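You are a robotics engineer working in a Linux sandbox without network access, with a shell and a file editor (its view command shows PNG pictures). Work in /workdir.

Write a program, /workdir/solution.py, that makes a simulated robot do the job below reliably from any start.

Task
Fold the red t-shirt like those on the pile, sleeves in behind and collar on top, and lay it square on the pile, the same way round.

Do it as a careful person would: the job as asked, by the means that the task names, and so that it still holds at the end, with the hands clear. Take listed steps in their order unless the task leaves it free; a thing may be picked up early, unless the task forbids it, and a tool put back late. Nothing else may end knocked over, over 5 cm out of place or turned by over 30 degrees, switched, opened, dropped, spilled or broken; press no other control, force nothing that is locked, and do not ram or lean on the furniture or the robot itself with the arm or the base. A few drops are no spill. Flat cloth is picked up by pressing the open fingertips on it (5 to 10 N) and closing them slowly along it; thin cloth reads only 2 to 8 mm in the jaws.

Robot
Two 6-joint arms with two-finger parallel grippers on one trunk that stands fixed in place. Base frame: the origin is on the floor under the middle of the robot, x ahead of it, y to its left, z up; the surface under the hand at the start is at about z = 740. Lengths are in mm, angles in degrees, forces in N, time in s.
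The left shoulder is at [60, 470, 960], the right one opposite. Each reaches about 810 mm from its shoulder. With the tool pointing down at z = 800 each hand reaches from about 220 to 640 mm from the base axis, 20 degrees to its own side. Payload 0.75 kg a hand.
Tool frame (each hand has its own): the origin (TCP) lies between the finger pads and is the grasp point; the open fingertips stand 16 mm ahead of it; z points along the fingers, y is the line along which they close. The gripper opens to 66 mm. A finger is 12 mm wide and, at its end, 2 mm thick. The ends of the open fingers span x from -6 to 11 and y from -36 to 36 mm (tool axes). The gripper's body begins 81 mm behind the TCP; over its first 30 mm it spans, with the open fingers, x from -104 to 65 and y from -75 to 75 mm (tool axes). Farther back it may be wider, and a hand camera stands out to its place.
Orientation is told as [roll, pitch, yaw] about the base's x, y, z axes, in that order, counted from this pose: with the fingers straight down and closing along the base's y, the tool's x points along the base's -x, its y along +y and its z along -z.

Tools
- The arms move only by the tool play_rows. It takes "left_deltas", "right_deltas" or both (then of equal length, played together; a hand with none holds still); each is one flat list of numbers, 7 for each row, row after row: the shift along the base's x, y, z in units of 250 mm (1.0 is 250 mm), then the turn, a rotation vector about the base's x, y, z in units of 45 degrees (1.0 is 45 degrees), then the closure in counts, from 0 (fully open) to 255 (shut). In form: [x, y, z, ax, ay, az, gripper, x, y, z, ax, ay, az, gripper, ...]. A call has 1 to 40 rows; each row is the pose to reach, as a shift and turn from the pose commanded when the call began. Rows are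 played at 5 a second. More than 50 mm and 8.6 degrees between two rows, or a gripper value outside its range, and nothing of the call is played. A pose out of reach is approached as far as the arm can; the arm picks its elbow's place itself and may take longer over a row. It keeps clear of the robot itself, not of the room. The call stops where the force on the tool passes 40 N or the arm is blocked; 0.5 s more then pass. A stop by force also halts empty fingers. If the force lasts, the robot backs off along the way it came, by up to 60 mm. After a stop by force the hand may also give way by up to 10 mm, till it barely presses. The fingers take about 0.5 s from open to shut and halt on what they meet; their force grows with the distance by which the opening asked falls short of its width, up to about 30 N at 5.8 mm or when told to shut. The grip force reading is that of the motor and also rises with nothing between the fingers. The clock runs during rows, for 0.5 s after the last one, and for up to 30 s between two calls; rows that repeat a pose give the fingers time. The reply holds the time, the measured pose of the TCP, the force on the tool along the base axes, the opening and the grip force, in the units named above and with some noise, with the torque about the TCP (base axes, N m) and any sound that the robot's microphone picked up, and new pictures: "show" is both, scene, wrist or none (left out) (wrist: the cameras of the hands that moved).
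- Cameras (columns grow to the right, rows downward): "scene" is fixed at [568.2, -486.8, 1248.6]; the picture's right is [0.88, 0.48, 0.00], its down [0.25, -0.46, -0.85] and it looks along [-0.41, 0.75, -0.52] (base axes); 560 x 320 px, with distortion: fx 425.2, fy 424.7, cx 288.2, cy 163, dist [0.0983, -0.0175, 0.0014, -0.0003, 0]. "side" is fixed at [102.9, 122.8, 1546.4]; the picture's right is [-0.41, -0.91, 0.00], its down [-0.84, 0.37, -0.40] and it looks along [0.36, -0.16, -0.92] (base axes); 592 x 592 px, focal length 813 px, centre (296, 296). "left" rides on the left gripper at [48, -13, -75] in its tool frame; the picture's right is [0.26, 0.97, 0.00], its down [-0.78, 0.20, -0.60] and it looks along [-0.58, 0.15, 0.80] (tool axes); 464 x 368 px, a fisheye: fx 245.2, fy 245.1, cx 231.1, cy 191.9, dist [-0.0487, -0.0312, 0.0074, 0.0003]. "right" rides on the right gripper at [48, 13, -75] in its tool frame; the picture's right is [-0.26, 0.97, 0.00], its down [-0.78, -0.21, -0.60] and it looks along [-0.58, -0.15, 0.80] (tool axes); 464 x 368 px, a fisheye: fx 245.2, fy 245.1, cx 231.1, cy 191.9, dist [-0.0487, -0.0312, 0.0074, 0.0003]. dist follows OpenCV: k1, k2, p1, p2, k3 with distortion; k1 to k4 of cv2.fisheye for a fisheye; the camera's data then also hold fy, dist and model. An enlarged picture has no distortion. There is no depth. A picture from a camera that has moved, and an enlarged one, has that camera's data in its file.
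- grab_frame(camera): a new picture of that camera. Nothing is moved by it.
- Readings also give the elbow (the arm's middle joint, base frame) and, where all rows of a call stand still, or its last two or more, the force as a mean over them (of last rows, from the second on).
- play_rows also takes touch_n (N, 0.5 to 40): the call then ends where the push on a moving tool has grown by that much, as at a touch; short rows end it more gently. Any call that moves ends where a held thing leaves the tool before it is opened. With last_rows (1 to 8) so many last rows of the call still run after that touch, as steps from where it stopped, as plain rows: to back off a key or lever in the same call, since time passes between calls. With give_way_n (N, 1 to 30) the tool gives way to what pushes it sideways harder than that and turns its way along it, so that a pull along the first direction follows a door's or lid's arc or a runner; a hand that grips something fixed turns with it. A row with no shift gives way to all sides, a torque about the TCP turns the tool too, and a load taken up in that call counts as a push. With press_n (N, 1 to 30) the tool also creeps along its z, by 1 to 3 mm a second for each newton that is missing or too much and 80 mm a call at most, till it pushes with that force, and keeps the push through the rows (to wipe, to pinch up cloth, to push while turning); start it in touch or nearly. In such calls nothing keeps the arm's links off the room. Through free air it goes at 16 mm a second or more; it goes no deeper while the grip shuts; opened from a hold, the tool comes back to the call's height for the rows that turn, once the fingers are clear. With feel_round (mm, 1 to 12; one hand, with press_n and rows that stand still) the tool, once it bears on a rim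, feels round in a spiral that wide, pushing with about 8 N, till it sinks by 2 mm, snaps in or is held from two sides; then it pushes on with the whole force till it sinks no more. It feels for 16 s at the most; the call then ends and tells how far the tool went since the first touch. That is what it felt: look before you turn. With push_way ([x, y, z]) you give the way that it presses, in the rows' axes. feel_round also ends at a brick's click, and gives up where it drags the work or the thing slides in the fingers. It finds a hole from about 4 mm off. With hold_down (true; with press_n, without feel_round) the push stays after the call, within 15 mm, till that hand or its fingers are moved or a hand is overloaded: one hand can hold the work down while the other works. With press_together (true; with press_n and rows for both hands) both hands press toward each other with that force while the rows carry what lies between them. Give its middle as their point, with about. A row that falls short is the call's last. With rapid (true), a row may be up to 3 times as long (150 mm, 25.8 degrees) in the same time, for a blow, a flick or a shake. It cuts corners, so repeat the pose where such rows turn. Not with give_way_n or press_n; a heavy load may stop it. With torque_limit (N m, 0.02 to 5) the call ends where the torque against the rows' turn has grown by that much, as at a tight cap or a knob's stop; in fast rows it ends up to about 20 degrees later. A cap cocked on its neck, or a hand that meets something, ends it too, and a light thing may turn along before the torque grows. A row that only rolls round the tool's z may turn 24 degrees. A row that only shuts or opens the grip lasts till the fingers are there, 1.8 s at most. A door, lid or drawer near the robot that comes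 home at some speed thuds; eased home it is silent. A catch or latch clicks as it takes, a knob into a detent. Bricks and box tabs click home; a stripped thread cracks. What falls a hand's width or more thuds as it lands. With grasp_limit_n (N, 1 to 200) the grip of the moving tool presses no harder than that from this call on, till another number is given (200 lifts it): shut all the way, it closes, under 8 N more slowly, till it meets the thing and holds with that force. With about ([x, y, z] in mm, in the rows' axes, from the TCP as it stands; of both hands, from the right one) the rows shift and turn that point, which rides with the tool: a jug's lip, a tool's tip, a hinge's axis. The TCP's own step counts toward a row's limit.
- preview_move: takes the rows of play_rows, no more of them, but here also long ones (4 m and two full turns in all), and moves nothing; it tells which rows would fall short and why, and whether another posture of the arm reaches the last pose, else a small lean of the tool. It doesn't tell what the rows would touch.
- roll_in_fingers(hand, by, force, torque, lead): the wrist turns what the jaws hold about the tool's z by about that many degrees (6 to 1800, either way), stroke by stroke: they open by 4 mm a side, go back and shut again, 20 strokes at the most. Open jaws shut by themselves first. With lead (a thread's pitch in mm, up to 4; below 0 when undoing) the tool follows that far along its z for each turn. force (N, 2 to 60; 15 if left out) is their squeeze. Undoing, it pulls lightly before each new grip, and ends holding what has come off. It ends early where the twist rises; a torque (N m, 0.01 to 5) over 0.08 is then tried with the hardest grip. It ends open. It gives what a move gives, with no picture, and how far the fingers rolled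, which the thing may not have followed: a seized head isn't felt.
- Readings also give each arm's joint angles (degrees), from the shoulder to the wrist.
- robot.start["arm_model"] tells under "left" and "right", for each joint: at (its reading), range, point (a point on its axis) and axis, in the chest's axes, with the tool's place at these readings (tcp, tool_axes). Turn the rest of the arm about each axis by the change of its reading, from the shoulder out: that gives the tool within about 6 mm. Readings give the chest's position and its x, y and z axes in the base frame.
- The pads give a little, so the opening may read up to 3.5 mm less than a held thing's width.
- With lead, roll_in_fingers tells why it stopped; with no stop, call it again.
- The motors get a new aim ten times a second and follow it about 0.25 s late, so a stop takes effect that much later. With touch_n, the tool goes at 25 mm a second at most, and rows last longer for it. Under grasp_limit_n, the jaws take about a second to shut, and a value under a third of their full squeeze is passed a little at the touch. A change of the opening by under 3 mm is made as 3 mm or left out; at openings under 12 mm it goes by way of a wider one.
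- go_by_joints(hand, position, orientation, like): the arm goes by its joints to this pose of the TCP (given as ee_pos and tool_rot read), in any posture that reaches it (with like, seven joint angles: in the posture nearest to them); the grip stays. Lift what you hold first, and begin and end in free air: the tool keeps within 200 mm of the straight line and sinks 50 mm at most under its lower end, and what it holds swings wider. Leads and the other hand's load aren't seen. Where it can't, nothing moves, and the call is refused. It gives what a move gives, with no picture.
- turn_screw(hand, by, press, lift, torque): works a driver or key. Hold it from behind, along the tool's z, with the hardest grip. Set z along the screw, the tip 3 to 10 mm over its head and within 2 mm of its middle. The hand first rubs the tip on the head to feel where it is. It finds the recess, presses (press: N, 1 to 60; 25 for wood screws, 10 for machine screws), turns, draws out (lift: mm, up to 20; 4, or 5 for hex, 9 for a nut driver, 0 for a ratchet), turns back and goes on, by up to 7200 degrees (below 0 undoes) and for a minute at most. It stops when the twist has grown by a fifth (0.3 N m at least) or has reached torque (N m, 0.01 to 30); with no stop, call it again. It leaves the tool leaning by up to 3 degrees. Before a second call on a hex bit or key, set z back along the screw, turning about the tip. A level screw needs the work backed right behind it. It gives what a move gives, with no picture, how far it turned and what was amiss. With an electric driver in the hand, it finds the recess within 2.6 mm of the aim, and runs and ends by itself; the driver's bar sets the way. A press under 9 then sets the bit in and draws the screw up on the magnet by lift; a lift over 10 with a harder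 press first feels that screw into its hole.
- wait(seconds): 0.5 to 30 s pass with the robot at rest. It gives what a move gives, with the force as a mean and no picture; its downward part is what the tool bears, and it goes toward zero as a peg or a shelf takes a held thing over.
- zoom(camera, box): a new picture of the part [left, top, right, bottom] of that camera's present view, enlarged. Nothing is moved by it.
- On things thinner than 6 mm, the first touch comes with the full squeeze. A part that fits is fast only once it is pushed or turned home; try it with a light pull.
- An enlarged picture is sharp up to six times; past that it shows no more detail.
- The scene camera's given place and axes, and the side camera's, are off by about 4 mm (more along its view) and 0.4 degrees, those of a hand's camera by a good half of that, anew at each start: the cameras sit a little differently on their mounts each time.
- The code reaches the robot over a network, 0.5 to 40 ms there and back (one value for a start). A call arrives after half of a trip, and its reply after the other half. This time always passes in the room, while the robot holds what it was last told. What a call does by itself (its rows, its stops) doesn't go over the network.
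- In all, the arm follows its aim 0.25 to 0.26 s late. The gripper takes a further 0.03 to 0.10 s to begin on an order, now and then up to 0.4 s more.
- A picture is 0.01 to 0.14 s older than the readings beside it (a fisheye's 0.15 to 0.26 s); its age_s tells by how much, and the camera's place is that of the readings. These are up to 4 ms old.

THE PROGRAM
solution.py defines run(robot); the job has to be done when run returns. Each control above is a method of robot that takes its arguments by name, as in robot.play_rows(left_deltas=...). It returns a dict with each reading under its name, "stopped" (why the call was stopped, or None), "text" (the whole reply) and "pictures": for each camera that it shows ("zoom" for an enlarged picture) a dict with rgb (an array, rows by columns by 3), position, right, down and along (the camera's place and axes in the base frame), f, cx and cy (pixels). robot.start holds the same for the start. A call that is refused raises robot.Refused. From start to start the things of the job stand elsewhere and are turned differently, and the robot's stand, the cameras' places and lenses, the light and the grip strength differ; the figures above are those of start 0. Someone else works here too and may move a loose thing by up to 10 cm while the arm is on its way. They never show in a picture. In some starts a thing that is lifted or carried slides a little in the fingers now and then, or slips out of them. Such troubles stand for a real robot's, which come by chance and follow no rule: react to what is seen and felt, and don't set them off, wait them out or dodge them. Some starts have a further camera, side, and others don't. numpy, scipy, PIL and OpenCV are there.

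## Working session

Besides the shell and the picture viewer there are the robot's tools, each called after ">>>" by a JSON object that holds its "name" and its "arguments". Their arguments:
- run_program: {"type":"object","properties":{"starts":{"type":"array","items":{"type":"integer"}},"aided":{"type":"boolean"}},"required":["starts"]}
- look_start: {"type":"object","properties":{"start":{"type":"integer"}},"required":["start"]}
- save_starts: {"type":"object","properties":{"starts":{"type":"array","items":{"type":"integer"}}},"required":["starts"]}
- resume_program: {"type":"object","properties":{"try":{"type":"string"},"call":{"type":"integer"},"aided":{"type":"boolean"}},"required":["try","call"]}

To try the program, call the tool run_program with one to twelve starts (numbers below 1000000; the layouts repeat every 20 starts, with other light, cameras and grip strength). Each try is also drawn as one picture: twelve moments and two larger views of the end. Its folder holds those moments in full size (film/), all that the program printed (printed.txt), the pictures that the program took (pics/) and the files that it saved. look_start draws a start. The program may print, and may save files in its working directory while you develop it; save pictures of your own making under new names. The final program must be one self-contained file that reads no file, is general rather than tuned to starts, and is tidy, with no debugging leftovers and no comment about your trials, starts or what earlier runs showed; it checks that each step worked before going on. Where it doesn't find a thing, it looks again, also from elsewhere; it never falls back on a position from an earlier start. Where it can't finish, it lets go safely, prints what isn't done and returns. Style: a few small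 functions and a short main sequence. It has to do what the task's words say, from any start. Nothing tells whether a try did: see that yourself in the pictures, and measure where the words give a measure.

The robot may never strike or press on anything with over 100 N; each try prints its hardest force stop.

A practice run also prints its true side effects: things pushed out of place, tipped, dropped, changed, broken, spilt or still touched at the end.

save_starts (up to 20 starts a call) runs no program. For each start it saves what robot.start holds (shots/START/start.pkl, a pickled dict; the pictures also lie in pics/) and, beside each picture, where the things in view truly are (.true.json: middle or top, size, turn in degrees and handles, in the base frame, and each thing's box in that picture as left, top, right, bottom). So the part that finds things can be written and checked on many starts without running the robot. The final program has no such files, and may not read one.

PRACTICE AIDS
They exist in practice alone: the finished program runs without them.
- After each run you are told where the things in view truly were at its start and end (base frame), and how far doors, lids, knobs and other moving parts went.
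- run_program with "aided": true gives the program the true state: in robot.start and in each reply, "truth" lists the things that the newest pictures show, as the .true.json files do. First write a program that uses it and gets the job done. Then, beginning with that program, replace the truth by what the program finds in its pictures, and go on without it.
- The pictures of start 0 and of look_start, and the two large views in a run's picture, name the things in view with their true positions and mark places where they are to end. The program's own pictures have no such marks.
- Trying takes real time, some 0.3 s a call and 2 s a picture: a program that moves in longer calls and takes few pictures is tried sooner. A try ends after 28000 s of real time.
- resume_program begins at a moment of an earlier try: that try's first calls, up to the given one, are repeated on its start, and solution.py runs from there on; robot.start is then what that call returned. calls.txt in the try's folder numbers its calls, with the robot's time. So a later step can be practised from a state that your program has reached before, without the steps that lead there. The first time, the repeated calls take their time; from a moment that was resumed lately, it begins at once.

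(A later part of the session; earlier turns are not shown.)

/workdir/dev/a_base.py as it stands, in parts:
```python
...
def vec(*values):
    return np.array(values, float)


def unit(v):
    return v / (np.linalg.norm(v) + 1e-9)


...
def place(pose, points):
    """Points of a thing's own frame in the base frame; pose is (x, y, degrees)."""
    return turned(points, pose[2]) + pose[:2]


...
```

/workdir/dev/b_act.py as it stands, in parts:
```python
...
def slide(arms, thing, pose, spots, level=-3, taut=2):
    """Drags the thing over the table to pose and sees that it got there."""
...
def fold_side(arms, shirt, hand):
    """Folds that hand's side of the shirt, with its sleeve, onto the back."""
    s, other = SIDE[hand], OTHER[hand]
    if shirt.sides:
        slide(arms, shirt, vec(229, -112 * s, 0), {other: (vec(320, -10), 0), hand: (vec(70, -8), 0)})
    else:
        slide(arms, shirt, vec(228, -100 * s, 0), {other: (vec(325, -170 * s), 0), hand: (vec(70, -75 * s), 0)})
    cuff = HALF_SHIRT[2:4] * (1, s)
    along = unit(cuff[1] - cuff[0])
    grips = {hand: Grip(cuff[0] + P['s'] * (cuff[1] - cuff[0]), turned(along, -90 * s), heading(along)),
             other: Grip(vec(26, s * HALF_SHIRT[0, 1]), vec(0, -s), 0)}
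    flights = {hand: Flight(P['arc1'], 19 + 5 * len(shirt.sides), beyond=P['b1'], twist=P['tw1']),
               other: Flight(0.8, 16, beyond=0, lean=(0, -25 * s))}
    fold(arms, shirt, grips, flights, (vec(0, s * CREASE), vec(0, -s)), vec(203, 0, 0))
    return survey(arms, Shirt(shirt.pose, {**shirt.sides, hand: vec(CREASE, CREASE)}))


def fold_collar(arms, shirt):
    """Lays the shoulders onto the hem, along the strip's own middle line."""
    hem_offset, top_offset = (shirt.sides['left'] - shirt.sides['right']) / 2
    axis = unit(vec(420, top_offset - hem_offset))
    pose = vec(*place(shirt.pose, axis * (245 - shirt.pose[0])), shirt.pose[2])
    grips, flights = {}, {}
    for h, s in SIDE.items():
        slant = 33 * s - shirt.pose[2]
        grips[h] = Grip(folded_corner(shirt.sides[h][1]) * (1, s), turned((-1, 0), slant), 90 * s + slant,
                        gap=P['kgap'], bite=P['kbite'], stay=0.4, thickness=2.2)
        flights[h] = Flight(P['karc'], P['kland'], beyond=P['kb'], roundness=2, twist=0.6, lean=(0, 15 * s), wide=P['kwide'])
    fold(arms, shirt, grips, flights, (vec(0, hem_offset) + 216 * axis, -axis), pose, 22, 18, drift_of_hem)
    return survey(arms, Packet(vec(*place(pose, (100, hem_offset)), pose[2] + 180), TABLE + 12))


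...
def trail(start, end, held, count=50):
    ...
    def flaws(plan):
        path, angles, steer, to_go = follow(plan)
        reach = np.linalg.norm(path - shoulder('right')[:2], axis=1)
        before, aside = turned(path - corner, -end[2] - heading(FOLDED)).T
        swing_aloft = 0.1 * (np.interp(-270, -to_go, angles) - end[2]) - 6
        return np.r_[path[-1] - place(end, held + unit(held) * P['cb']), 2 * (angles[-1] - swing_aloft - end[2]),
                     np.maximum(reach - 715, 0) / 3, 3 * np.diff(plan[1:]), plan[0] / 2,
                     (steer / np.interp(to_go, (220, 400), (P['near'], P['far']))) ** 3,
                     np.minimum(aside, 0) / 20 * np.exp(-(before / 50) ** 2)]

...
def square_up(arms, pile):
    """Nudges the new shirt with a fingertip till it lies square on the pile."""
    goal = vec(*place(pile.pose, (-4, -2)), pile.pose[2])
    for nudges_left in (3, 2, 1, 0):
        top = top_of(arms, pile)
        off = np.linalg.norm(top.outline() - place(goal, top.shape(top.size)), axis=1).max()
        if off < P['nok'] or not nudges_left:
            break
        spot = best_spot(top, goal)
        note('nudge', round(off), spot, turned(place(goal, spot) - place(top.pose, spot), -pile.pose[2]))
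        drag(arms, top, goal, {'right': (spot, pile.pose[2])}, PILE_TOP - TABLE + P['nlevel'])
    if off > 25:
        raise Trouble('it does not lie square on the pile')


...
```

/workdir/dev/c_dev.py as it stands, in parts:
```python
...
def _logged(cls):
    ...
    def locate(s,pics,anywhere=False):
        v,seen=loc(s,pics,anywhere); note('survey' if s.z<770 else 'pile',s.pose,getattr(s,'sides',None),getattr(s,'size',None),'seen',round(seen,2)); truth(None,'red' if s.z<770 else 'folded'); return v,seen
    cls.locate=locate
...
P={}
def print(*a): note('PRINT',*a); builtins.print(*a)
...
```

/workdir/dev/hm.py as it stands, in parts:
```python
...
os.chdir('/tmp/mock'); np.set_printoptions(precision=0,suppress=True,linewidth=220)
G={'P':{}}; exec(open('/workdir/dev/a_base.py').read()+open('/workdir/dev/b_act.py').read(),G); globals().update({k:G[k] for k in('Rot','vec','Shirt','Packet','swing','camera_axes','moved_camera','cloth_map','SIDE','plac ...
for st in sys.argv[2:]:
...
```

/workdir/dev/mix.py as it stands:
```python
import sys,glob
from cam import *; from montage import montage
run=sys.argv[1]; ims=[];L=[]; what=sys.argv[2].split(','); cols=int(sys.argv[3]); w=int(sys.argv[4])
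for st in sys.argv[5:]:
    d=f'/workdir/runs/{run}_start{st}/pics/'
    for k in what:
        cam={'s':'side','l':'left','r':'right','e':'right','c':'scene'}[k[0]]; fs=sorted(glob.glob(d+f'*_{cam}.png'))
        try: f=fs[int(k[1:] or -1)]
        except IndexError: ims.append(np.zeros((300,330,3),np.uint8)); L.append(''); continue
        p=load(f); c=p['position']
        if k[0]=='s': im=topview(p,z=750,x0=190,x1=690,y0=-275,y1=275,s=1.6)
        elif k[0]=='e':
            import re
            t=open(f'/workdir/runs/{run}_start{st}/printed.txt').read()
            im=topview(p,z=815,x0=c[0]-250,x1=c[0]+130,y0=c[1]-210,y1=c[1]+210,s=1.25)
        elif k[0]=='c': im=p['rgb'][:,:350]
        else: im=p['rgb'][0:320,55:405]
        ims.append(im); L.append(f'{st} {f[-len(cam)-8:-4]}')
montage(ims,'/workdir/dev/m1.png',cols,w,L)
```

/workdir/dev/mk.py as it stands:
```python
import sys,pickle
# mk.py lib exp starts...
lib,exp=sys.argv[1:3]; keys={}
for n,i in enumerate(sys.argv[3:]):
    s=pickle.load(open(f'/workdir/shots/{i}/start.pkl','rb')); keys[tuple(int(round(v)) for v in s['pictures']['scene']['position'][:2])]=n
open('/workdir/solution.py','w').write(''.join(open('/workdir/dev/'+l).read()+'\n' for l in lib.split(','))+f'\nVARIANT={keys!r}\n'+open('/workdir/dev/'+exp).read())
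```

```bash
cd /workdir; grep -v "^TRUE" runs/020_start32/log.txt | sed -n '62,125p' | cut -c1-260
```

```text
  pinch_once:575 t=67.6/361 r aim=[ 641.8  -51.3  764.9 -121.5  -30.7  -45.7] lag=[0. 0. 0.] F=[-4.2, -3.0, 1.7] gap=51.0
   >> stopped in row 2 (right hand): the force on the tool passed its limit at 40 N (the readings are from after the stop); the commanded pose is now the measured one ['stops so far: 1, the hardest at 40 N', 'stopped in row 2 (right hand): the force on the too
PRINT fold_collar: an arm was stopped (stopped in row 2 (right hand): the force on the tool passed its limit at 40 N (the readings are from after the stop); the commanded pose is now the measured one); trying again
  stand_clear:780 t=69.3/372 l aim=[610.8  91.6 920.  123.4 -13.7  25.5] lag=[  2.3   0.7 -17.6] F=[-0.5, 0.1, -1.8] gap=50.7
  stand_clear:780 t=69.3/372 r aim=[ 641.8  -51.3  920.  -121.5  -30.7  -45.7] lag=[  2.7   1.8 -18.6] F=[-0.4, 1.1, -2.5] gap=51.0
   >> None ['stops so far: 1, the hardest at 40 N']
  survey:451 t=73.9/375 l aim=[ 300.  200. 1010.    0.    0.    0.] lag=[ 7.  -2.5  8.4] F=[1.9, -2.7, 0.9] gap=66.0
  survey:451 t=73.9/375 r aim=[ 300. -200. 1010.    0.    0.    0.] lag=[ 7.4  5.  10. ] F=[2.5, 2.3, 0.8] gap=66.0
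   >> None ['stops so far: 1, the hardest at 40 N']
survey [202.  -25.6   3.1] {'right': array([98.4, 65.4]), 'left': array([85.4, 92.3])} None seen 0.91
  pinch_once:567 t=78.7/383 l aim=[604.4  82.6 781.8 123.  -15.6  31.3] lag=[ 1.1 -2.7  9.6] F=[0.9, -0.7, 1.4] gap=52.7
  pinch_once:567 t=78.7/383 r aim=[ 623.7  -61.2  781.8 -123.   -21.   -39.7] lag=[ 0.6  5.  10.6] F=[-0.2, 0.5, 1.3] gap=53.0
   >> None ['stops so far: 1, the hardest at 40 N']
  pinch_once:575 t=80.1/387 l aim=[609.6  98.5 758.8 123.  -15.6  31.3] lag=[ 1.  -1.3  8.2] F=[0.3, -0.4, 1.3] gap=52.7
  pinch_once:575 t=80.1/387 r aim=[ 634.5  -57.5  758.8 -123.   -21.   -39.7] lag=[0.7 5.1 8.7] F=[-0.8, -0.2, 1.9] gap=53.0
   >> None ['stops so far: 1, the hardest at 40 N']
  pinch_once:575 t=81.3/395 l aim=[609.3  98.2 748.3 122.9 -15.5  30.8] lag=[0. 0. 0.] F=[1.6, 0.1, -0.1] gap=52.7
  pinch_once:575 t=81.3/395 r aim=[ 637.   -54.4  757.2 -120.8  -26.7  -44.8] lag=[0. 0. 0.] F=[-2.8, -1.3, 2.1] gap=53.0
   >> stopped in row 3 (right hand): the force on the tool passed its limit at 40 N (the readings are from after the stop); the commanded pose is now the measured one ['stops so far: 2, the hardest at 40 N', 'stopped in row 3 (right hand): the force on the too
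PRINT fold_collar: an arm was stopped (stopped in row 3 (right hand): the force on the tool passed its limit at 40 N (the readings are from after the stop); the commanded pose is now the measured one); trying again
  stand_clear:780 t=83.1/405 l aim=[609.3  98.2 920.  122.9 -15.5  30.8] lag=[  3.9  -1.4 -10. ] F=[0.7, 0.4, -1.6] gap=52.7
  stand_clear:780 t=83.1/405 r aim=[ 637.   -54.4  920.  -120.8  -26.7  -44.8] lag=[  3.1   1.9 -17.8] F=[0.3, 0.3, -3.1] gap=53.0
   >> None ['stops so far: 2, the hardest at 40 N']
  survey:451 t=87.3/409 l aim=[ 300.  200. 1010.    0.    0.    0.] lag=[ 8.5 -4.1 12.8] F=[2.6, -3.4, 0.8] gap=64.9
  survey:451 t=87.3/409 r aim=[ 300. -200. 1010.    0.    0.    0.] lag=[7.9 4.  9.4] F=[2.5, 3.0, 0.6] gap=64.9
   >> None ['stops so far: 2, the hardest at 40 N']
survey [201.6 -19.3   2.3] {'right': array([104.7,  65.7]), 'left': array([79. , 92.5])} None seen 0.89
  pinch_once:567 t=92.3/418 l aim=[605.6  83.2 781.8 123.  -15.7  31.5] lag=[ 2.3 -4.5 14.7] F=[0.8, -0.6, 0.7] gap=52.7
  pinch_once:567 t=92.3/418 r aim=[ 622.5  -61.3  781.8 -123.   -21.   -39.7] lag=[1.1 3.  7.7] F=[-2.5, -0.2, 1.4] gap=53.0
   >> None ['stops so far: 2, the hardest at 40 N']
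  pinch_once:575 t=93.7/421 l aim=[609.7  99.9 758.8 123.  -15.7  31.5] lag=[ 2.8 -3.9 14.1] F=[-0.4, -0.9, 1.3] gap=52.7
  pinch_once:575 t=93.7/421 r aim=[ 633.4  -56.   758.8 -123.   -21.   -39.7] lag=[ 2.2  4.8 10.5] F=[0.2, 1.0, 1.3] gap=53.0
   >> None ['stops so far: 2, the hardest at 40 N']
  pinch_once:575 t=94.8/427 l aim=[609.2  99.3 735.8 123.  -15.7  31.5] lag=[ 2.  -2.8 13.6] F=[-1.6, 0.0, 2.5] gap=52.7
  pinch_once:575 t=94.8/427 r aim=[ 632.3  -57.8  735.8 -123.   -21.   -39.7] lag=[12.2  2.7 29.9] F=[-3.4, -5.5, 18.9] gap=53.0
   >> None ['stops so far: 2, the hardest at 40 N']
  bear_down:554 t=95.7/435 l aim=[609.2  99.3 729.3 123.  -15.7  31.5] lag=[ 2.6 -3.1 18.8] F=[-6.5, 2.8, 7.5] gap=52.7
   >> None ['stops so far: 2, the hardest at 40 N']
  pinch_once:578 t=97.4/452 l aim=[600.5  93.7 727.9 123.  -15.7  31.5] lag=[10.5 -3.  21.3] F=[5.8, -2.7, 5.9] gap=4.8
  pinch_once:578 t=97.4/452 r aim=[ 623.6  -52.2  734.4 -123.   -21.   -39.7] lag=[10.3 -1.4 20.1] F=[-1.8, -0.8, 7.2] gap=0.0
   >> None ['stops so far: 2, the hardest at 40 N']
  pinch_once:579 t=98.6/463 l aim=[603.3  89.8 751.  123.  -15.7  31.5] lag=[ 1.6  3.4 -0.3] F=[-1.5, -0.2, 0.7] gap=4.8
  pinch_once:579 t=98.6/463 r aim=[ 625.8  -47.4  751.  -123.   -21.   -39.7] lag=[ 0.8 -1.4  2.9] F=[-5.6, -3.5, 2.9] gap=0.0
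   >> None ['stops so far: 2, the hardest at 40 N']
pinch left 4.8 shift [ 6.4 12.2] lean [-15.7  31.5] skew [ 3.6 -0.1 -1.7]
pinch right 0.0 shift [12.   8.3] lean [-21.  -39.7] skew [-3.3 -0.4  3.8]
  pinch_once:567 t=100.3/476 r aim=[ 621.7  -60.8  780.5 -123.   -23.5  -38.1] lag=[3.9 2.2 8.5] F=[0.2, -0.1, 1.2] gap=58.1
   >> None ['stops so far: 2, the hardest at 40 N']
  pinch_once:575 t=101.6/488 r aim=[ 618.4  -53.5  757.5 -123.   -23.5  -38.1] lag=[ 1.7 -1.6  4.7] F=[-3.7, -2.0, 2.9] gap=58.1
   >> None ['stops so far: 2, the hardest at 40 N']
  pinch_once:575 t=102.5/497 r aim=[ 620.6  -49.8  734.5 -123.   -23.5  -38.1] lag=[ 5.3 -0.9 14.2] F=[-4.7, -3.9, 7.1] gap=58.1
   >> None ['stops so far: 2, the hardest at 40 N']
  pinch_once:578 t=104.3/515 r aim=[ 610.8  -43.4  734.1 -123.   -23.5  -38.1] lag=[10.4  0.3 13.7] F=[3.1, 0.8, 5.4] gap=5.4
   >> None ['stops so far: 2, the hardest at 40 N']
  pinch_once:579 t=105.7/530 r aim=[ 612.5  -45.   751.  -123.   -23.5  -38.1] lag=[ 2.5 -0.3 -2.8] F=[5.5, 3.3, -1.3] gap=3.4
   >> None ['stops so far: 2, the hardest at 40 N']
pinch right 3.4 shift [0.5 9.5] lean [-23.5 -38.1] skew [-3.3 -0.4  3.8]
  fold:635 t=106.8/543 l aim=[633.2  89.7 759.  123.    0.    0. ] lag=[0.4 1.4 7.1] F=[-6.0, 3.7, 1.8] gap=4.4
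  fold:635 t=106.8/543 r aim=[ 641.2  -35.1  759.  -123.     0.     0. ] lag=[-0.8  0.7  1.2] F=[-6.7, -4.5, 1.9] gap=3.4
   >> None ['stops so far: 2, the hardest at 40 N']
  fold:640 t=110.0/579 l aim=[411.6  60.5 918.7 103.8   0.    8.9] lag=[ 7.9 -2.1  3.1] F=[4.2, -5.8, 0.2] gap=4.4
  fold:640 t=110.0/579 r aim=[419.2 -63.8 920.4 -95.4   0.   -8.9] lag=[ 5.8  2.7 -2.1] F=[5.4, 4.3, -0.9] gap=3.1
   >> None ['stops so far: 2, the hardest at 40 N']
drift [array([-2. ,  8.4]), array([0.8, 0. ])]
```

```bash
cd /workdir/dev; python3 - <<'E'
import re,glob,numpy as np
for d in sorted(glob.glob('/workdir/runs/0[12][790]_start*')):
    if d.split('/')[-1][:3] not in('017','019','020'): continue
    L=open(d+'/log.txt').read().split('\n')
    o=[]
    for l in L:
        if l.startswith('pinch'):
            le=np.array(re.search(r'lean \[([^\]]*)\]',l)[1].split(),float); o.append(f"{l[6]}{np.linalg.norm(le):.0f}/{l.split()[2]}")
    print(d.split('/')[-1],' '.join(o))
E
python3 sv.py 020 5 4 400 22 18 14 30 32 37 29 31 23 24 27 28; cat sv.py
```

```text
017_start0 r4/2.3 l4/2.3 l4/2.4 r4/0.0 r1/2.5 l34/4.2 r41/3.7 r15/6.5
017_start1 r4/2.2 l4/1.0 l7/2.2 r4/2.2 l40/4.0 r38/4.0 r13/6.0
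017_start11 r4/2.4 l4/2.2 l4/2.4 r4/2.4 l32/3.8 r32/4.6 r15/8.4
017_start13 r4/2.3 l4/2.2 l6/2.5 r4/2.7 l34/4.7 r44/4.7 r14/6.5
017_start14 r4/3.4 l4/2.5 l4/3.4 r4/2.5 l32/4.2 r40/4.5 r16/5.9
017_start16 r4/2.4 l4/2.2 l5/4.8 r4/2.2 l34/4.6 r35/3.5 r12/5.9
017_start18 r4/2.4 l4/2.4 l4/2.5 r4/2.8 l35/4.3 r44/2.8 r15/6.5
017_start2 r8/2.3 l6/2.2 l11/2.5 r4/2.0 l45/4.1 r37/4.3 r14/7.6
017_start5 r4/3.2 l4/2.0 l4/2.2 r4/2.0 l36/4.2 r39/4.0 r17/4.5
017_start6 r4/2.2 l4/1.2 l4/2.3 r4/2.2 l36/3.9 r29/4.3 r13/6.5
017_start8 r4/2.5 l4/2.5 l35/2.1 r23/2.5 l35/3.4 r29/4.0 r14/7.2
017_start9 r4/3.5 l4/2.4 l4/2.4 r4/2.4 l24/6.8 r40/3.8
019_start10 r4/2.3 l4/1.8 l4/2.2 r4/2.4 l30/4.1 r26/4.0 r12/7.3
019_start11 r4/2.4 l4/1.9 l4/2.4 r4/2.4 l30/4.1 r35/4.6 r13/8.1
019_start12 r4/3.4 l4/1.9 l7/2.7 r4/2.7 l45/4.9 r42/4.9 r11/6.8
019_start14 r4/3.4 l4/2.2 l16/2.5 r24/2.5 l37/3.1 r34/4.2 r15/5.9
019_start15 r7/2.7 l5/2.1 l13/2.4 r13/2.1 l37/5.4 r41/4.2 r11/6.9
019_start17 r4/2.4 l4/2.2 l4/2.4 r4/1.9 l37/4.0 r28/4.8 r12/6.5
019_start18 r4/2.4 l4/2.2 l4/2.3 r4/2.2 l35/4.6 r36/3.8 r15/6.6
019_start2 r6/2.7 l4/2.0 l11/2.3 r4/2.0 l45/4.7 r38/4.1 r13/6.7
019_start3 r4/2.4 l4/2.2 l7/2.4 r4/2.6 l44/4.8 r36/4.0 r13/6.0
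019_start4 r4/2.5 l4/2.0 l7/2.2 r4/2.0 l32/4.0 r27/4.0 r12/7.5
019_start7 r4/2.2 l4/2.2 l4/2.5 r4/2.5 l26/4.5 r41/3.9 r17/7.3
019_start9 r4/2.7 l4/1.9 l4/2.4 r4/2.4 l29/4.6 r29/3.5 r13/7.0
020_start14 r4/3.4 l4/2.2 l5/2.8 r4/2.2 l27/3.9 r44/3.9 r14/6.4
020_start18 r4/2.5 l4/2.0 l4/2.3 r4/2.5 l35/3.5 r36/4.6 r17/7.6
020_start22 r7/3.1 l4/2.2 l6/2.4 r4/2.4 l44/3.7 r39/3.5 r13/6.6
020_start23 r4/2.4 l4/1.6 l6/2.4 r4/2.4 l36/4.6 r45/0.3 r42/5.1 r13/7.3
020_start24 r4/2.4 l4/1.8 l4/2.6 r4/4.8 l32/5.0 r34/4.7 r15/7.8
020_start27 r4/2.6 l4/2.0 l4/2.3 r4/2.3 l30/4.1 r40/4.9 r16/7.8
020_start28 r4/2.4 l4/1.8 l5/2.4 r4/2.1 l29/4.2 r45/1.8 r43/2.8 r15/8.0
020_start29 r4/2.5 l4/2.2 l4/2.2 r4/2.5 l28/4.5 r30/2.8 r15/7.0
020_start30 r4/2.3 l4/1.9 l4/2.7 r4/2.3 l34/4.6 r27/4.2 r13/4.2
020_start31 r4/2.4 l4/2.0 l7/2.4 r4/3.2 l35/4.0 r37/4.8 r13/8.0
020_start32 r4/2.4 l4/2.4 l5/2.7 r4/2.4 l35/4.8 r45/0.0 r45/3.4 r12/6.8
020_start37 r4/2.5 l4/1.9 l4/2.7 r4/2.1 l39/4.4 r30/4.0 r17/7.2
import sys,glob
from cam import *; from montage import montage
# rectified side (or left cam) views at each survey
run=sys.argv[1]; idx=[int(i) for i in sys.argv[2].split(',')]; cols=int(sys.argv[3]); w=int(sys.argv[4]); ims=[];L=[]
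for st in sys.argv[5:]:
    d=f'/workdir/runs/{run}_start{st}/pics/'; fs=sorted(glob.glob(d+'*_side.png'))
    for i in idx:
        if i>=len(fs): ims.append(np.zeros((300,300,3),np.uint8)); L.append(''); continue
        ims.append(topview(load(fs[i]),z=748,x0=180,x1=680,y0=-230,y1=230,s=1.3)); L.append(f'{st} s{i}')
montage(ims,'/workdir/dev/m1.png',cols,w,L)
```

View /workdir/dev/m1.png

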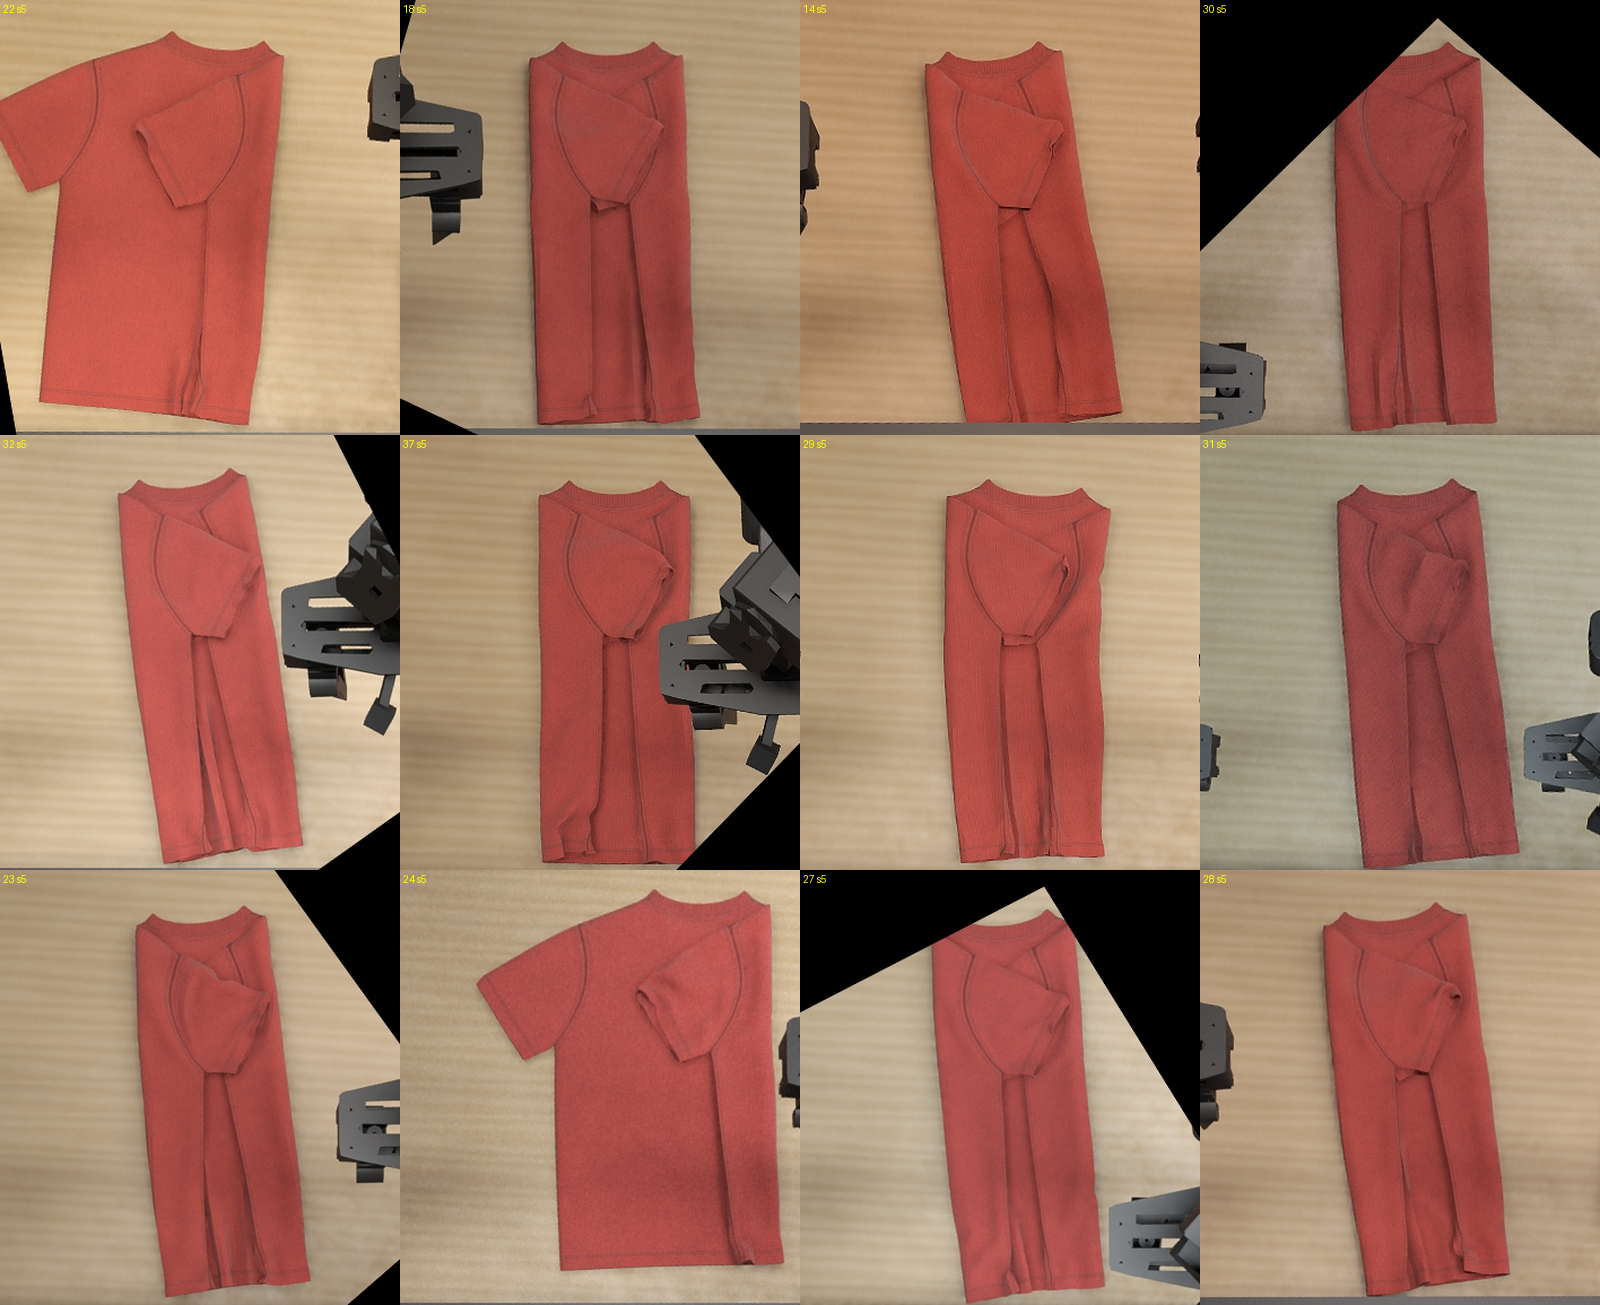

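```bash
cd /workdir; ls runs/020_start28/pics | tail -22 | tr '\n' ' '; cat runs/020_start28/pics/$(ls runs/020_start28/pics | grep json | tail -3 | head -1) | head -c 700; echo; sed -n '/^tow/,$p' runs/020_start28/log.txt | cut -c1-200 | head -40
```

```text
103_right.json 103_right.png 105_right.json 105_right.png 117_right.json 117_right.png 119_right.json 119_right.png 125_right.json 125_right.png 127_right.json 127_right.png 132_right.json 132_right.png 135_right.json 135_right.png 140_right.json 140_right.png 142_right.json 142_right.png 145_right.json 145_right.png {"position": [408.7, -351.7, 1104.2], "right": [0.2718, 0.962, -0.0281], "down": [0.9399, -0.259, 0.2226], "along": [0.2068, -0.0869, -0.9745], "f": 245.2, "cx": 231.1, "cy": 191.9, "fy": 245.1, "dist": [-0.0487, -0.0312, 0.0074, 0.0003], "model": "fisheye", "age_s": 0.2}
tow [464.  -33.7  94.3] [ 351.4 -354.6   -8.5] [-83.4 -69. ] [ 66.8  23.1 -24.6 -60.  -77.1 -73.  -37.8 -18.9 -14.7 -16.7] turn at corner 25.864224676175958
  stack:732 t=136.0/1036 r aim=[ 401.1 -361.3  863.4  -40.4    0.     0. ] lag=[-0.3  2.4  1.3] F=[3.8, 1.2, -1.4] gap=6.6
  stack:732 t=138.8/1067 r aim=[ 246.  -418.2  814.   -56.9    0.     0. ] lag=[1.1 1.2 7.3] F=[2.6, -0.4, -1.5] gap=6.6
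  let_go:601 t=140.9/1081 r aim=[ 220.2 -437.3  922.   -56.9    0.     0. ] lag=[-5.2 -2.7  3.2] F=[0.4, -0.4, -2.1] gap=26.6
  look_down:467 t=143.4/1083 r aim=[ 417.4 -354.6 1001.     0.    22.     0. ] lag=[-0.1 -1.   1.4] F=[-4.6, -1.2, -1.1] gap=65.5
  look_down:467 t=145.0/1086 r aim=[ 351.4 -354.6  941.    -8.5    0.     0. ] lag=[1.4 1.4 0.4] F=[3.7, 1.1, 0.8] gap=65.5
pile [ 346.2 -372.9  -14.4] None [223.3 212.2   2.4] seen 0.87
TRUE top [338.0, -364.0, 792.0] -14.0 0
nudge 29 [20.2 58.5] [-7.4 19.2]
  drag:531 t=147.2/1093 r aim=[ 380.3 -321.3  809.    -8.5    0.     0. ] lag=[1.2 0.3 6.4] F=[-0.4, 0.0, 2.3] gap=0.0
  drag:532 t=148.6/1102 r aim=[ 374.8 -296.3  809.    -2.7    0.     0. ] lag=[-2.5 -4.6  4.3] F=[-2.6, -1.8, 1.7] gap=0.0
  drag:533 t=149.7/1109 r aim=[ 374.8 -296.3  919.    -2.7    0.     0. ] lag=[-1.2 -2.3 -5.2] F=[0.8, -0.3, -2.5] gap=0.0
  look_down:467 t=151.2/1112 r aim=[ 417.4 -354.6 1001.     0.    22.     0. ] lag=[-1.7 -1.4  1.3] F=[-5.4, -0.6, -1.9] gap=66.1
  look_down:467 t=152.8/1114 r aim=[ 351.4 -354.6  941.    -8.5    0.     0. ] lag=[-1.   0.2  1.8] F=[3.8, 0.5, -0.3] gap=66.1
pile [ 345.1 -368.4  -13.9] None [221.8 222.5  -1.8] seen 0.89
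TRUE top [338.0, -364.0, 792.0] -14.0 0
nudge 24 [44.4 58.5] [-5.  16.9]
  drag:531 t=155.1/1121 r aim=[ 402.2 -322.3  809.    -8.5    0.     0. ] lag=[0.5 1.  6.5] F=[0.3, -0.8, 1.5] gap=0.0
  drag:532 t=156.4/1131 r aim=[ 399.1 -299.8  809.    -3.2    0.     0. ] lag=[-2.8 -3.7  3.6] F=[-2.5, -2.3, 2.3] gap=0.0
  drag:533 t=157.5/1140 r aim=[ 399.1 -299.8  919.    -3.2    0.     0. ] lag=[-3.7 -2.6 -6.5] F=[1.0, -0.6, -1.8] gap=0.0
  look_down:467 t=159.1/1144 r aim=[ 417.4 -354.6 1001.     0.    22.     0. ] lag=[-1.1 -0.2  0.7] F=[-4.7, -1.4, -1.3] gap=66.1
  look_down:467 t=160.6/1146 r aim=[ 351.4 -354.6  941.    -8.5    0.     0. ] lag=[-0.9  0.9  3.2] F=[3.2, 0.6, 1.1] gap=66.1
pile [ 346.1 -365.8  -12.8] None [220.9 227.8  -6.1] seen 0.95
TRUE top [338.0, -364.0, 792.0] -14.0 0
nudge 19 [32.3 58.5] [-4.6 12.4]
  drag:531 t=162.8/1153 r aim=[ 390.6 -315.9  809.    -8.5    0.     0. ] lag=[0.1 1.2 5.9] F=[-0.8, 0.2, 1.5] gap=0.0
  drag:532 t=164.2/1161 r aim=[ 386.8 -298.1  809.    -4.3    0.     0. ] lag=[-2.  -5.2  3.6] F=[-2.3, -3.1, 1.8] gap=0.0
  drag:533 t=165.3/1168 r aim=[ 386.8 -298.1  919.    -4.3    0.     0. ] lag=[-5.3 -5.5 -5.9] F=[0.5, -0.2, -1.3] gap=0.0
  look_down:467 t=166.9/1171 r aim=[ 417.4 -354.6 1001.     0.    22.     0. ] lag=[-1.3 -2.1 -0. ] F=[-4.4, -0.3, -1.6] gap=65.5
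  look_down:467 t=168.4/1173 r aim=[ 351.4 -354.6  941.    -8.5    0.     0. ] lag=[ 1.2 -0.4  3.2] F=[3.1, 1.1, 0.4] gap=65.5
pile [ 347.9 -364.7  -12.5] None [219.8 230.   -6.8] seen 0.91
TRUE top [338.0, -363.0, 792.0] -14.0 0
TRUE red {'centre': [348.0, -363.0, 814.0], 'corners': [[463.0, -274.0, 825.0], [268.0, -252.0, 816.0], [232.0, -428.0, 812.0], [424.0, -488.0, 811.0]], 'top_z': 838.0, 'own_corners': [[433.0, -331.0,
TRUE top [338.0, -363.0, 792.0] -14.0 0
  square_up:882 t=171.9/1176 r aim=[ 292.6 -477.3  911.    81.5   -3.7  -24.7] lag=[1.2 0.5 5.2] F=[0.6, -0.2, 1.0] gap=65.5
PRINT The shirt is folded and lies on the pile.
```

```bash
cd /workdir/dev; python3 mix.py 020 r-8,r-2,r-1 6 300 28 23 30 37 27 22
```

```text
(no output)
```

View /workdir/dev/m1.png

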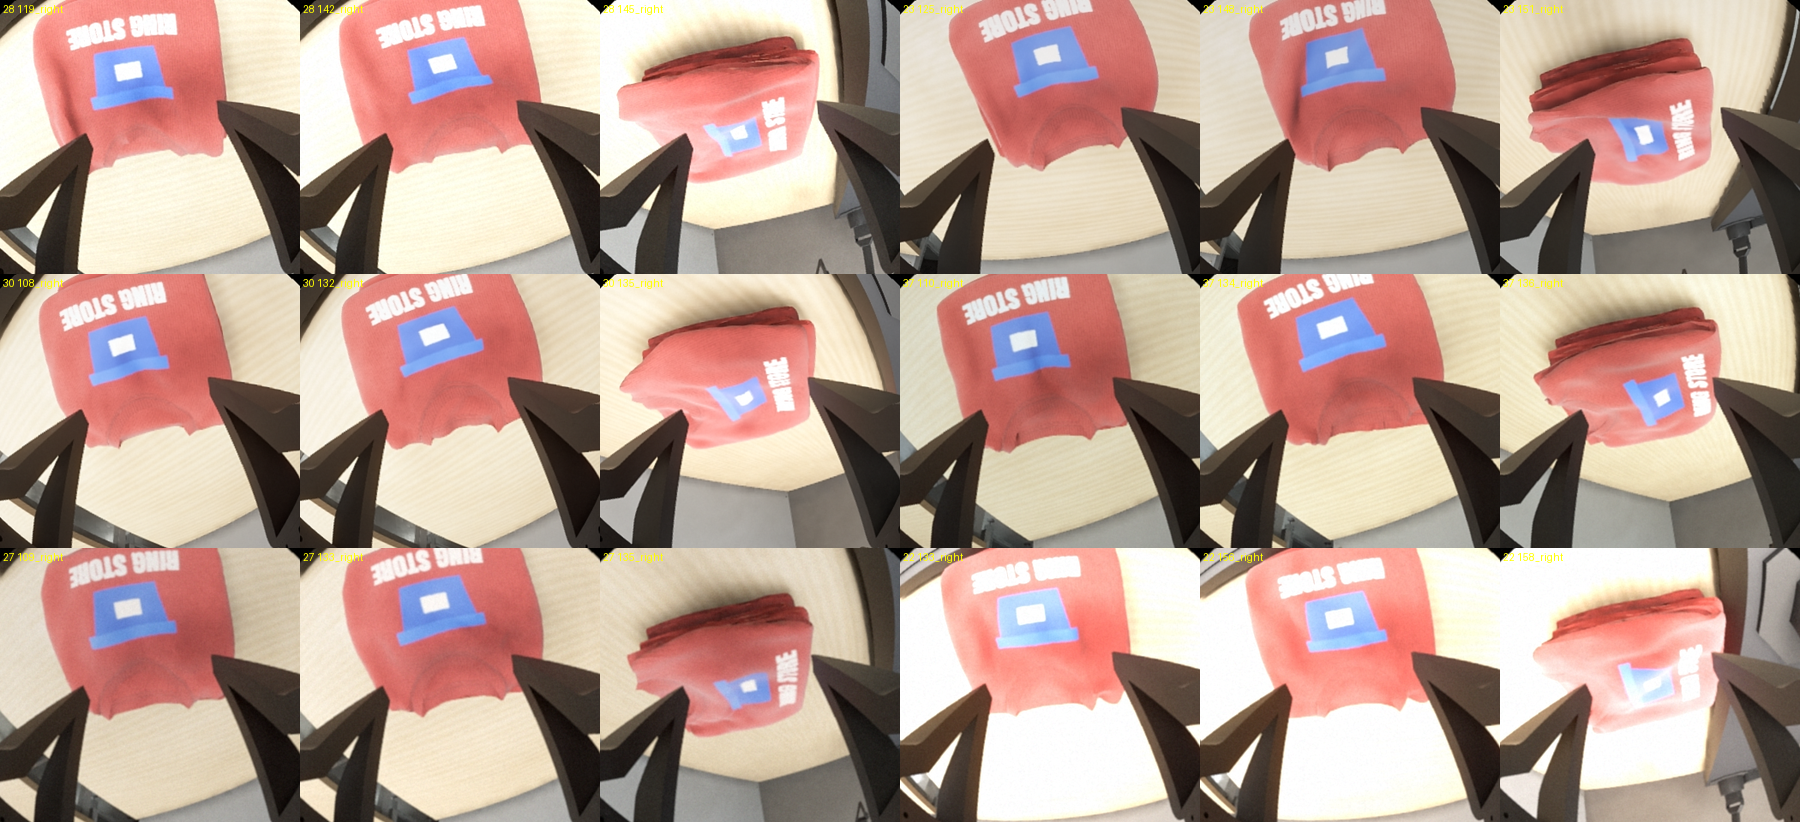

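```bash
cd /workdir/dev; python3 - <<'E'
import re,glob,numpy as np,ast
np.set_printoptions(precision=0,suppress=True,linewidth=250,sign=' ')
for d in sorted(glob.glob('/workdir/runs/020_start*'))+sorted(glob.glob('/workdir/runs/019_start*')):
    L=open(d+'/log.txt').read().split('\n'); o=[]; last=None; prev=''
    for i,l in enumerate(L):
        if l.startswith('  '): 
            f=l.split(':')[0].strip()
            if f in('drag','let_go','slide'): prev=f
        if l.startswith('survey') and '{' in l:
            p=np.array(re.match(r'survey \[([^\]]*)\]',l)[1].split(),float); r=ast.literal_eval(L[i+1][9:])
            s=f"{prev[:1]}{p} n{np.array(r['neck'][:2])}"
            if last==prev and o: o[-1]=s
            else: o.append(s)
            last=prev
    print(d.split('/')[-1][:3],d.split('start')[-1].rjust(2),' '.join(o[1:]).replace('. ',' ').replace('.]',']'))
E
```

```text
020 14 d[226 112  -2] n[ 654   98] l[212  10  -0] n[ 629    0] d[ 230 -114    1] n[ 647 -119] l[195 -54   8] n[ 614    5]
020 18 d[224 113  -3] n[ 657   93] l[211  18  -2] n[629  -8] d[ 226 -115    2] n[ 648 -114] l[195 -19   1] n[624 -12]
020 22 d[231 111  -1] n[ 659   96] l[203  34  -5] n[628 -16] d[ 232 -115    2] n[ 648 -119] l[200 -24   2] n[628 -20]
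020 23 d[218 118  -4] n[ 655   94] l[216  27  -3] n[640  -5] d[ 229 -114    0] n[ 657 -119] l[201 -35   5] n[ 628    3]
020 24 d[226 115  -2] n[ 656   99] l[211  19  -3] n[634  -7] d[ 235 -116    1] n[ 652 -114] l[191 -32   3] n[622  -8]
020 27 d[224 110  -2] n[ 657  100] l[208  13  -2] n[632  -5] d[ 234 -116    1] n[ 656 -115] l[194 -42   7] n[ 621    0]
020 28 d[226 120  -3] n[ 656   97] l[209  16  -2] n[632  -2] d[ 233 -115    1] n[ 655 -113] l[205 -48   8] n[ 626    9]
020 29 d[224 123  -4] n[ 655   95] l[194  27  -4] n[620  -4] d[ 235 -122    3] n[ 655 -107] l[191 -36   2] n[611 -34]
020 30 d[227 119  -4] n[ 657   97] l[212  14  -1] n[ 633    2] d[ 230 -120    3] n[ 646 -111] l[188 -32   3] n[621  -7]
020 31 d[233 117  -2] n[ 659  101] l[208  20  -3] n[630  -7] d[ 234 -116    1] n[ 653 -116] l[198 -42   6] n[ 619    2]
020 32 d[223 112  -2] n[ 659  101] l[208  23  -3] n[633  -2] d[ 226 -112    0] n[ 657 -112] l[202 -19   2] n[ 630   14]
020 37 d[228 111  -2] n[ 658  101] l[207  18  -2] n[ 632    2] d[ 231 -114    2] n[ 649 -110] l[192 -18  -0] n[619 -12]
019 10 s[230 118  -4] n[ 656   97] l[ 200   10    0] n[ 626   11] s[ 234 -109    1] n[ 653 -112] l[189 -29   3] n[618  -8]
019 11 s[230 111  -2] n[ 659   99] l[205  20  -2] n[629  -1] s[ 233 -115    2] n[ 651 -116] l[198 -41   6] n[618  -3]
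019 12 s[220 118  -3] n[ 654   94] l[208  23  -3] n[632 -10] s[ 230 -112   -0] n[ 655 -122] l[200 -13   1] n[626 -11]
019 14 s[227 112  -2] n[ 654   96] l[ 211    2    2] n[ 626    1] s[229 -87  -4] n[ 641 -129] l[192 -22   1] n[614 -15]
019 15 s[229 106  -1] n[ 661  101] l[207  19  -3] n[632 -13] s[ 228 -101   -2] n[ 653 -121] l[194 -11   2] n[623  -5]
019 17 s[231 110  -2] n[ 655   98] l[ 201    5    1] n[ 622    5] s[ 232 -112    2] n[ 646 -112] l[188  -3  -2] n[614 -14]
019 18 s[224 114  -3] n[ 657   93] l[208  38  -5] n[629  -9] s[ 226 -119    1] n[ 652 -117] l[192 -15  -1] n[624 -16]
019  2 s[235 112  -2] n[ 657  102] l[202  23  -3] n[623  -9] s[ 231 -114    1] n[ 646 -118] l[198  -8   3] n[ 624    2]
019  3 s[223 117  -3] n[ 659   96] l[ 209    4    1] n[ 636    2] s[ 230 -112    0] n[ 655 -120] l[195 -17   1] n[625 -16]
019  4 s[228 116  -3] n[ 655   97] l[202  16  -1] n[629  -2] s[ 236 -113    0] n[ 653 -122] l[187 -16  -0] n[615 -21]
019  7 s[223 110  -2] n[ 653  101] l[ 212    9    0] n[ 631   10] s[ 233 -115    2] n[ 650 -112] l[193 -45   5] n[ 617    2]
019  9 s[220 122  -4] n[ 655   97] l[203  25  -3] n[630  -5] s[ 232 -117    1] n[ 656 -118] l[188 -33   1] n[617 -34]
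```

```bash
cd /workdir/dev; cp b_act.py old_b20.py; python3 - <<'E'
s=open('b_act.py').read()
s=s.replace("vec(0, -s)), vec(203, 0, 0))","vec(0, -s)), vec(199, 0, 0))")
s=s.replace('''strip's own middle line."""
''','''strip's own middle line."""
    if P['straight']:
        slide(arms, shirt, vec(188, -6, 0), {'left': (vec(65, 45), 0), 'right': (vec(330, -10), 0)}, level=-1)
''')
s=s.replace("slant = 33 * s - shirt.pose[2]","slant = P['slant'] * s - shirt.pose[2]")
s=s.replace("- end[2]) - 6\n","- end[2]) - 5\n")
s=s.replace("place(end, held + unit(held) * P['cb'])","place(end, held - (17, 7))")
s=s.replace("for nudges_left in (3, 2, 1, 0):","for nudges_left in (2, 1, 0):")
s=s.replace("place(pile.pose, (-4, -2)), pile.pose[2])","place(pile.pose, (-7, -4)), pile.pose[2] - 1)")
open('b_act.py','w').write(s)
s=open('c_dev.py').read()
s=s.replace("'red' if s.z<770 else 'folded'","'red' if s.z<770 else 'both' if s.z>805 else 'folded'")
open('c_dev.py','w').write(s)
E
cat > e16.py <<'E'
BASE=dict(s=0.84,arc1=0.65,b1=-4,tw1=1.15,kgap=52,kbite=38,karc=0.9,kland=32,kb=33,kwide=4,slant=40,
  ctilt=10,cland=14,near=17,far=62,h0=103,ch=127,cpeak=0.5,nok=9,nlevel=3,nover=7)
VAR=[dict(nlevel=(-3,-3,-10,-10)[i%4],straight=i%2,**({'noside':1} if i%3==0 else {})) for i in range(12)]
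E
cd ..; python3 dev/mk.py a_base.py,b_act.py,c_dev.py e16.py 22 32 14 23 28 29 37 31 18 27 24 30; cd dev; python3 mock.py 32 1;  python3 mock.py 22
```

```text
The shirt is folded and lies on the pile.
32 time 128 calls 98 pile [ 456. -419.  -23.]
left [[ 21.   0.   0.  43.  -2.  27.  -4.]
 [ 71.  64.   0. 108.  45.  91. 165.]]
right [[ -27.  -15.    0.   43.   -2.   20. -108.]
 [  71.   66.    0.  140.   44.  117.  165.]]
The shirt is folded and lies on the pile.
22 time 136 calls 106 pile [ 305. -353.    1.]
```

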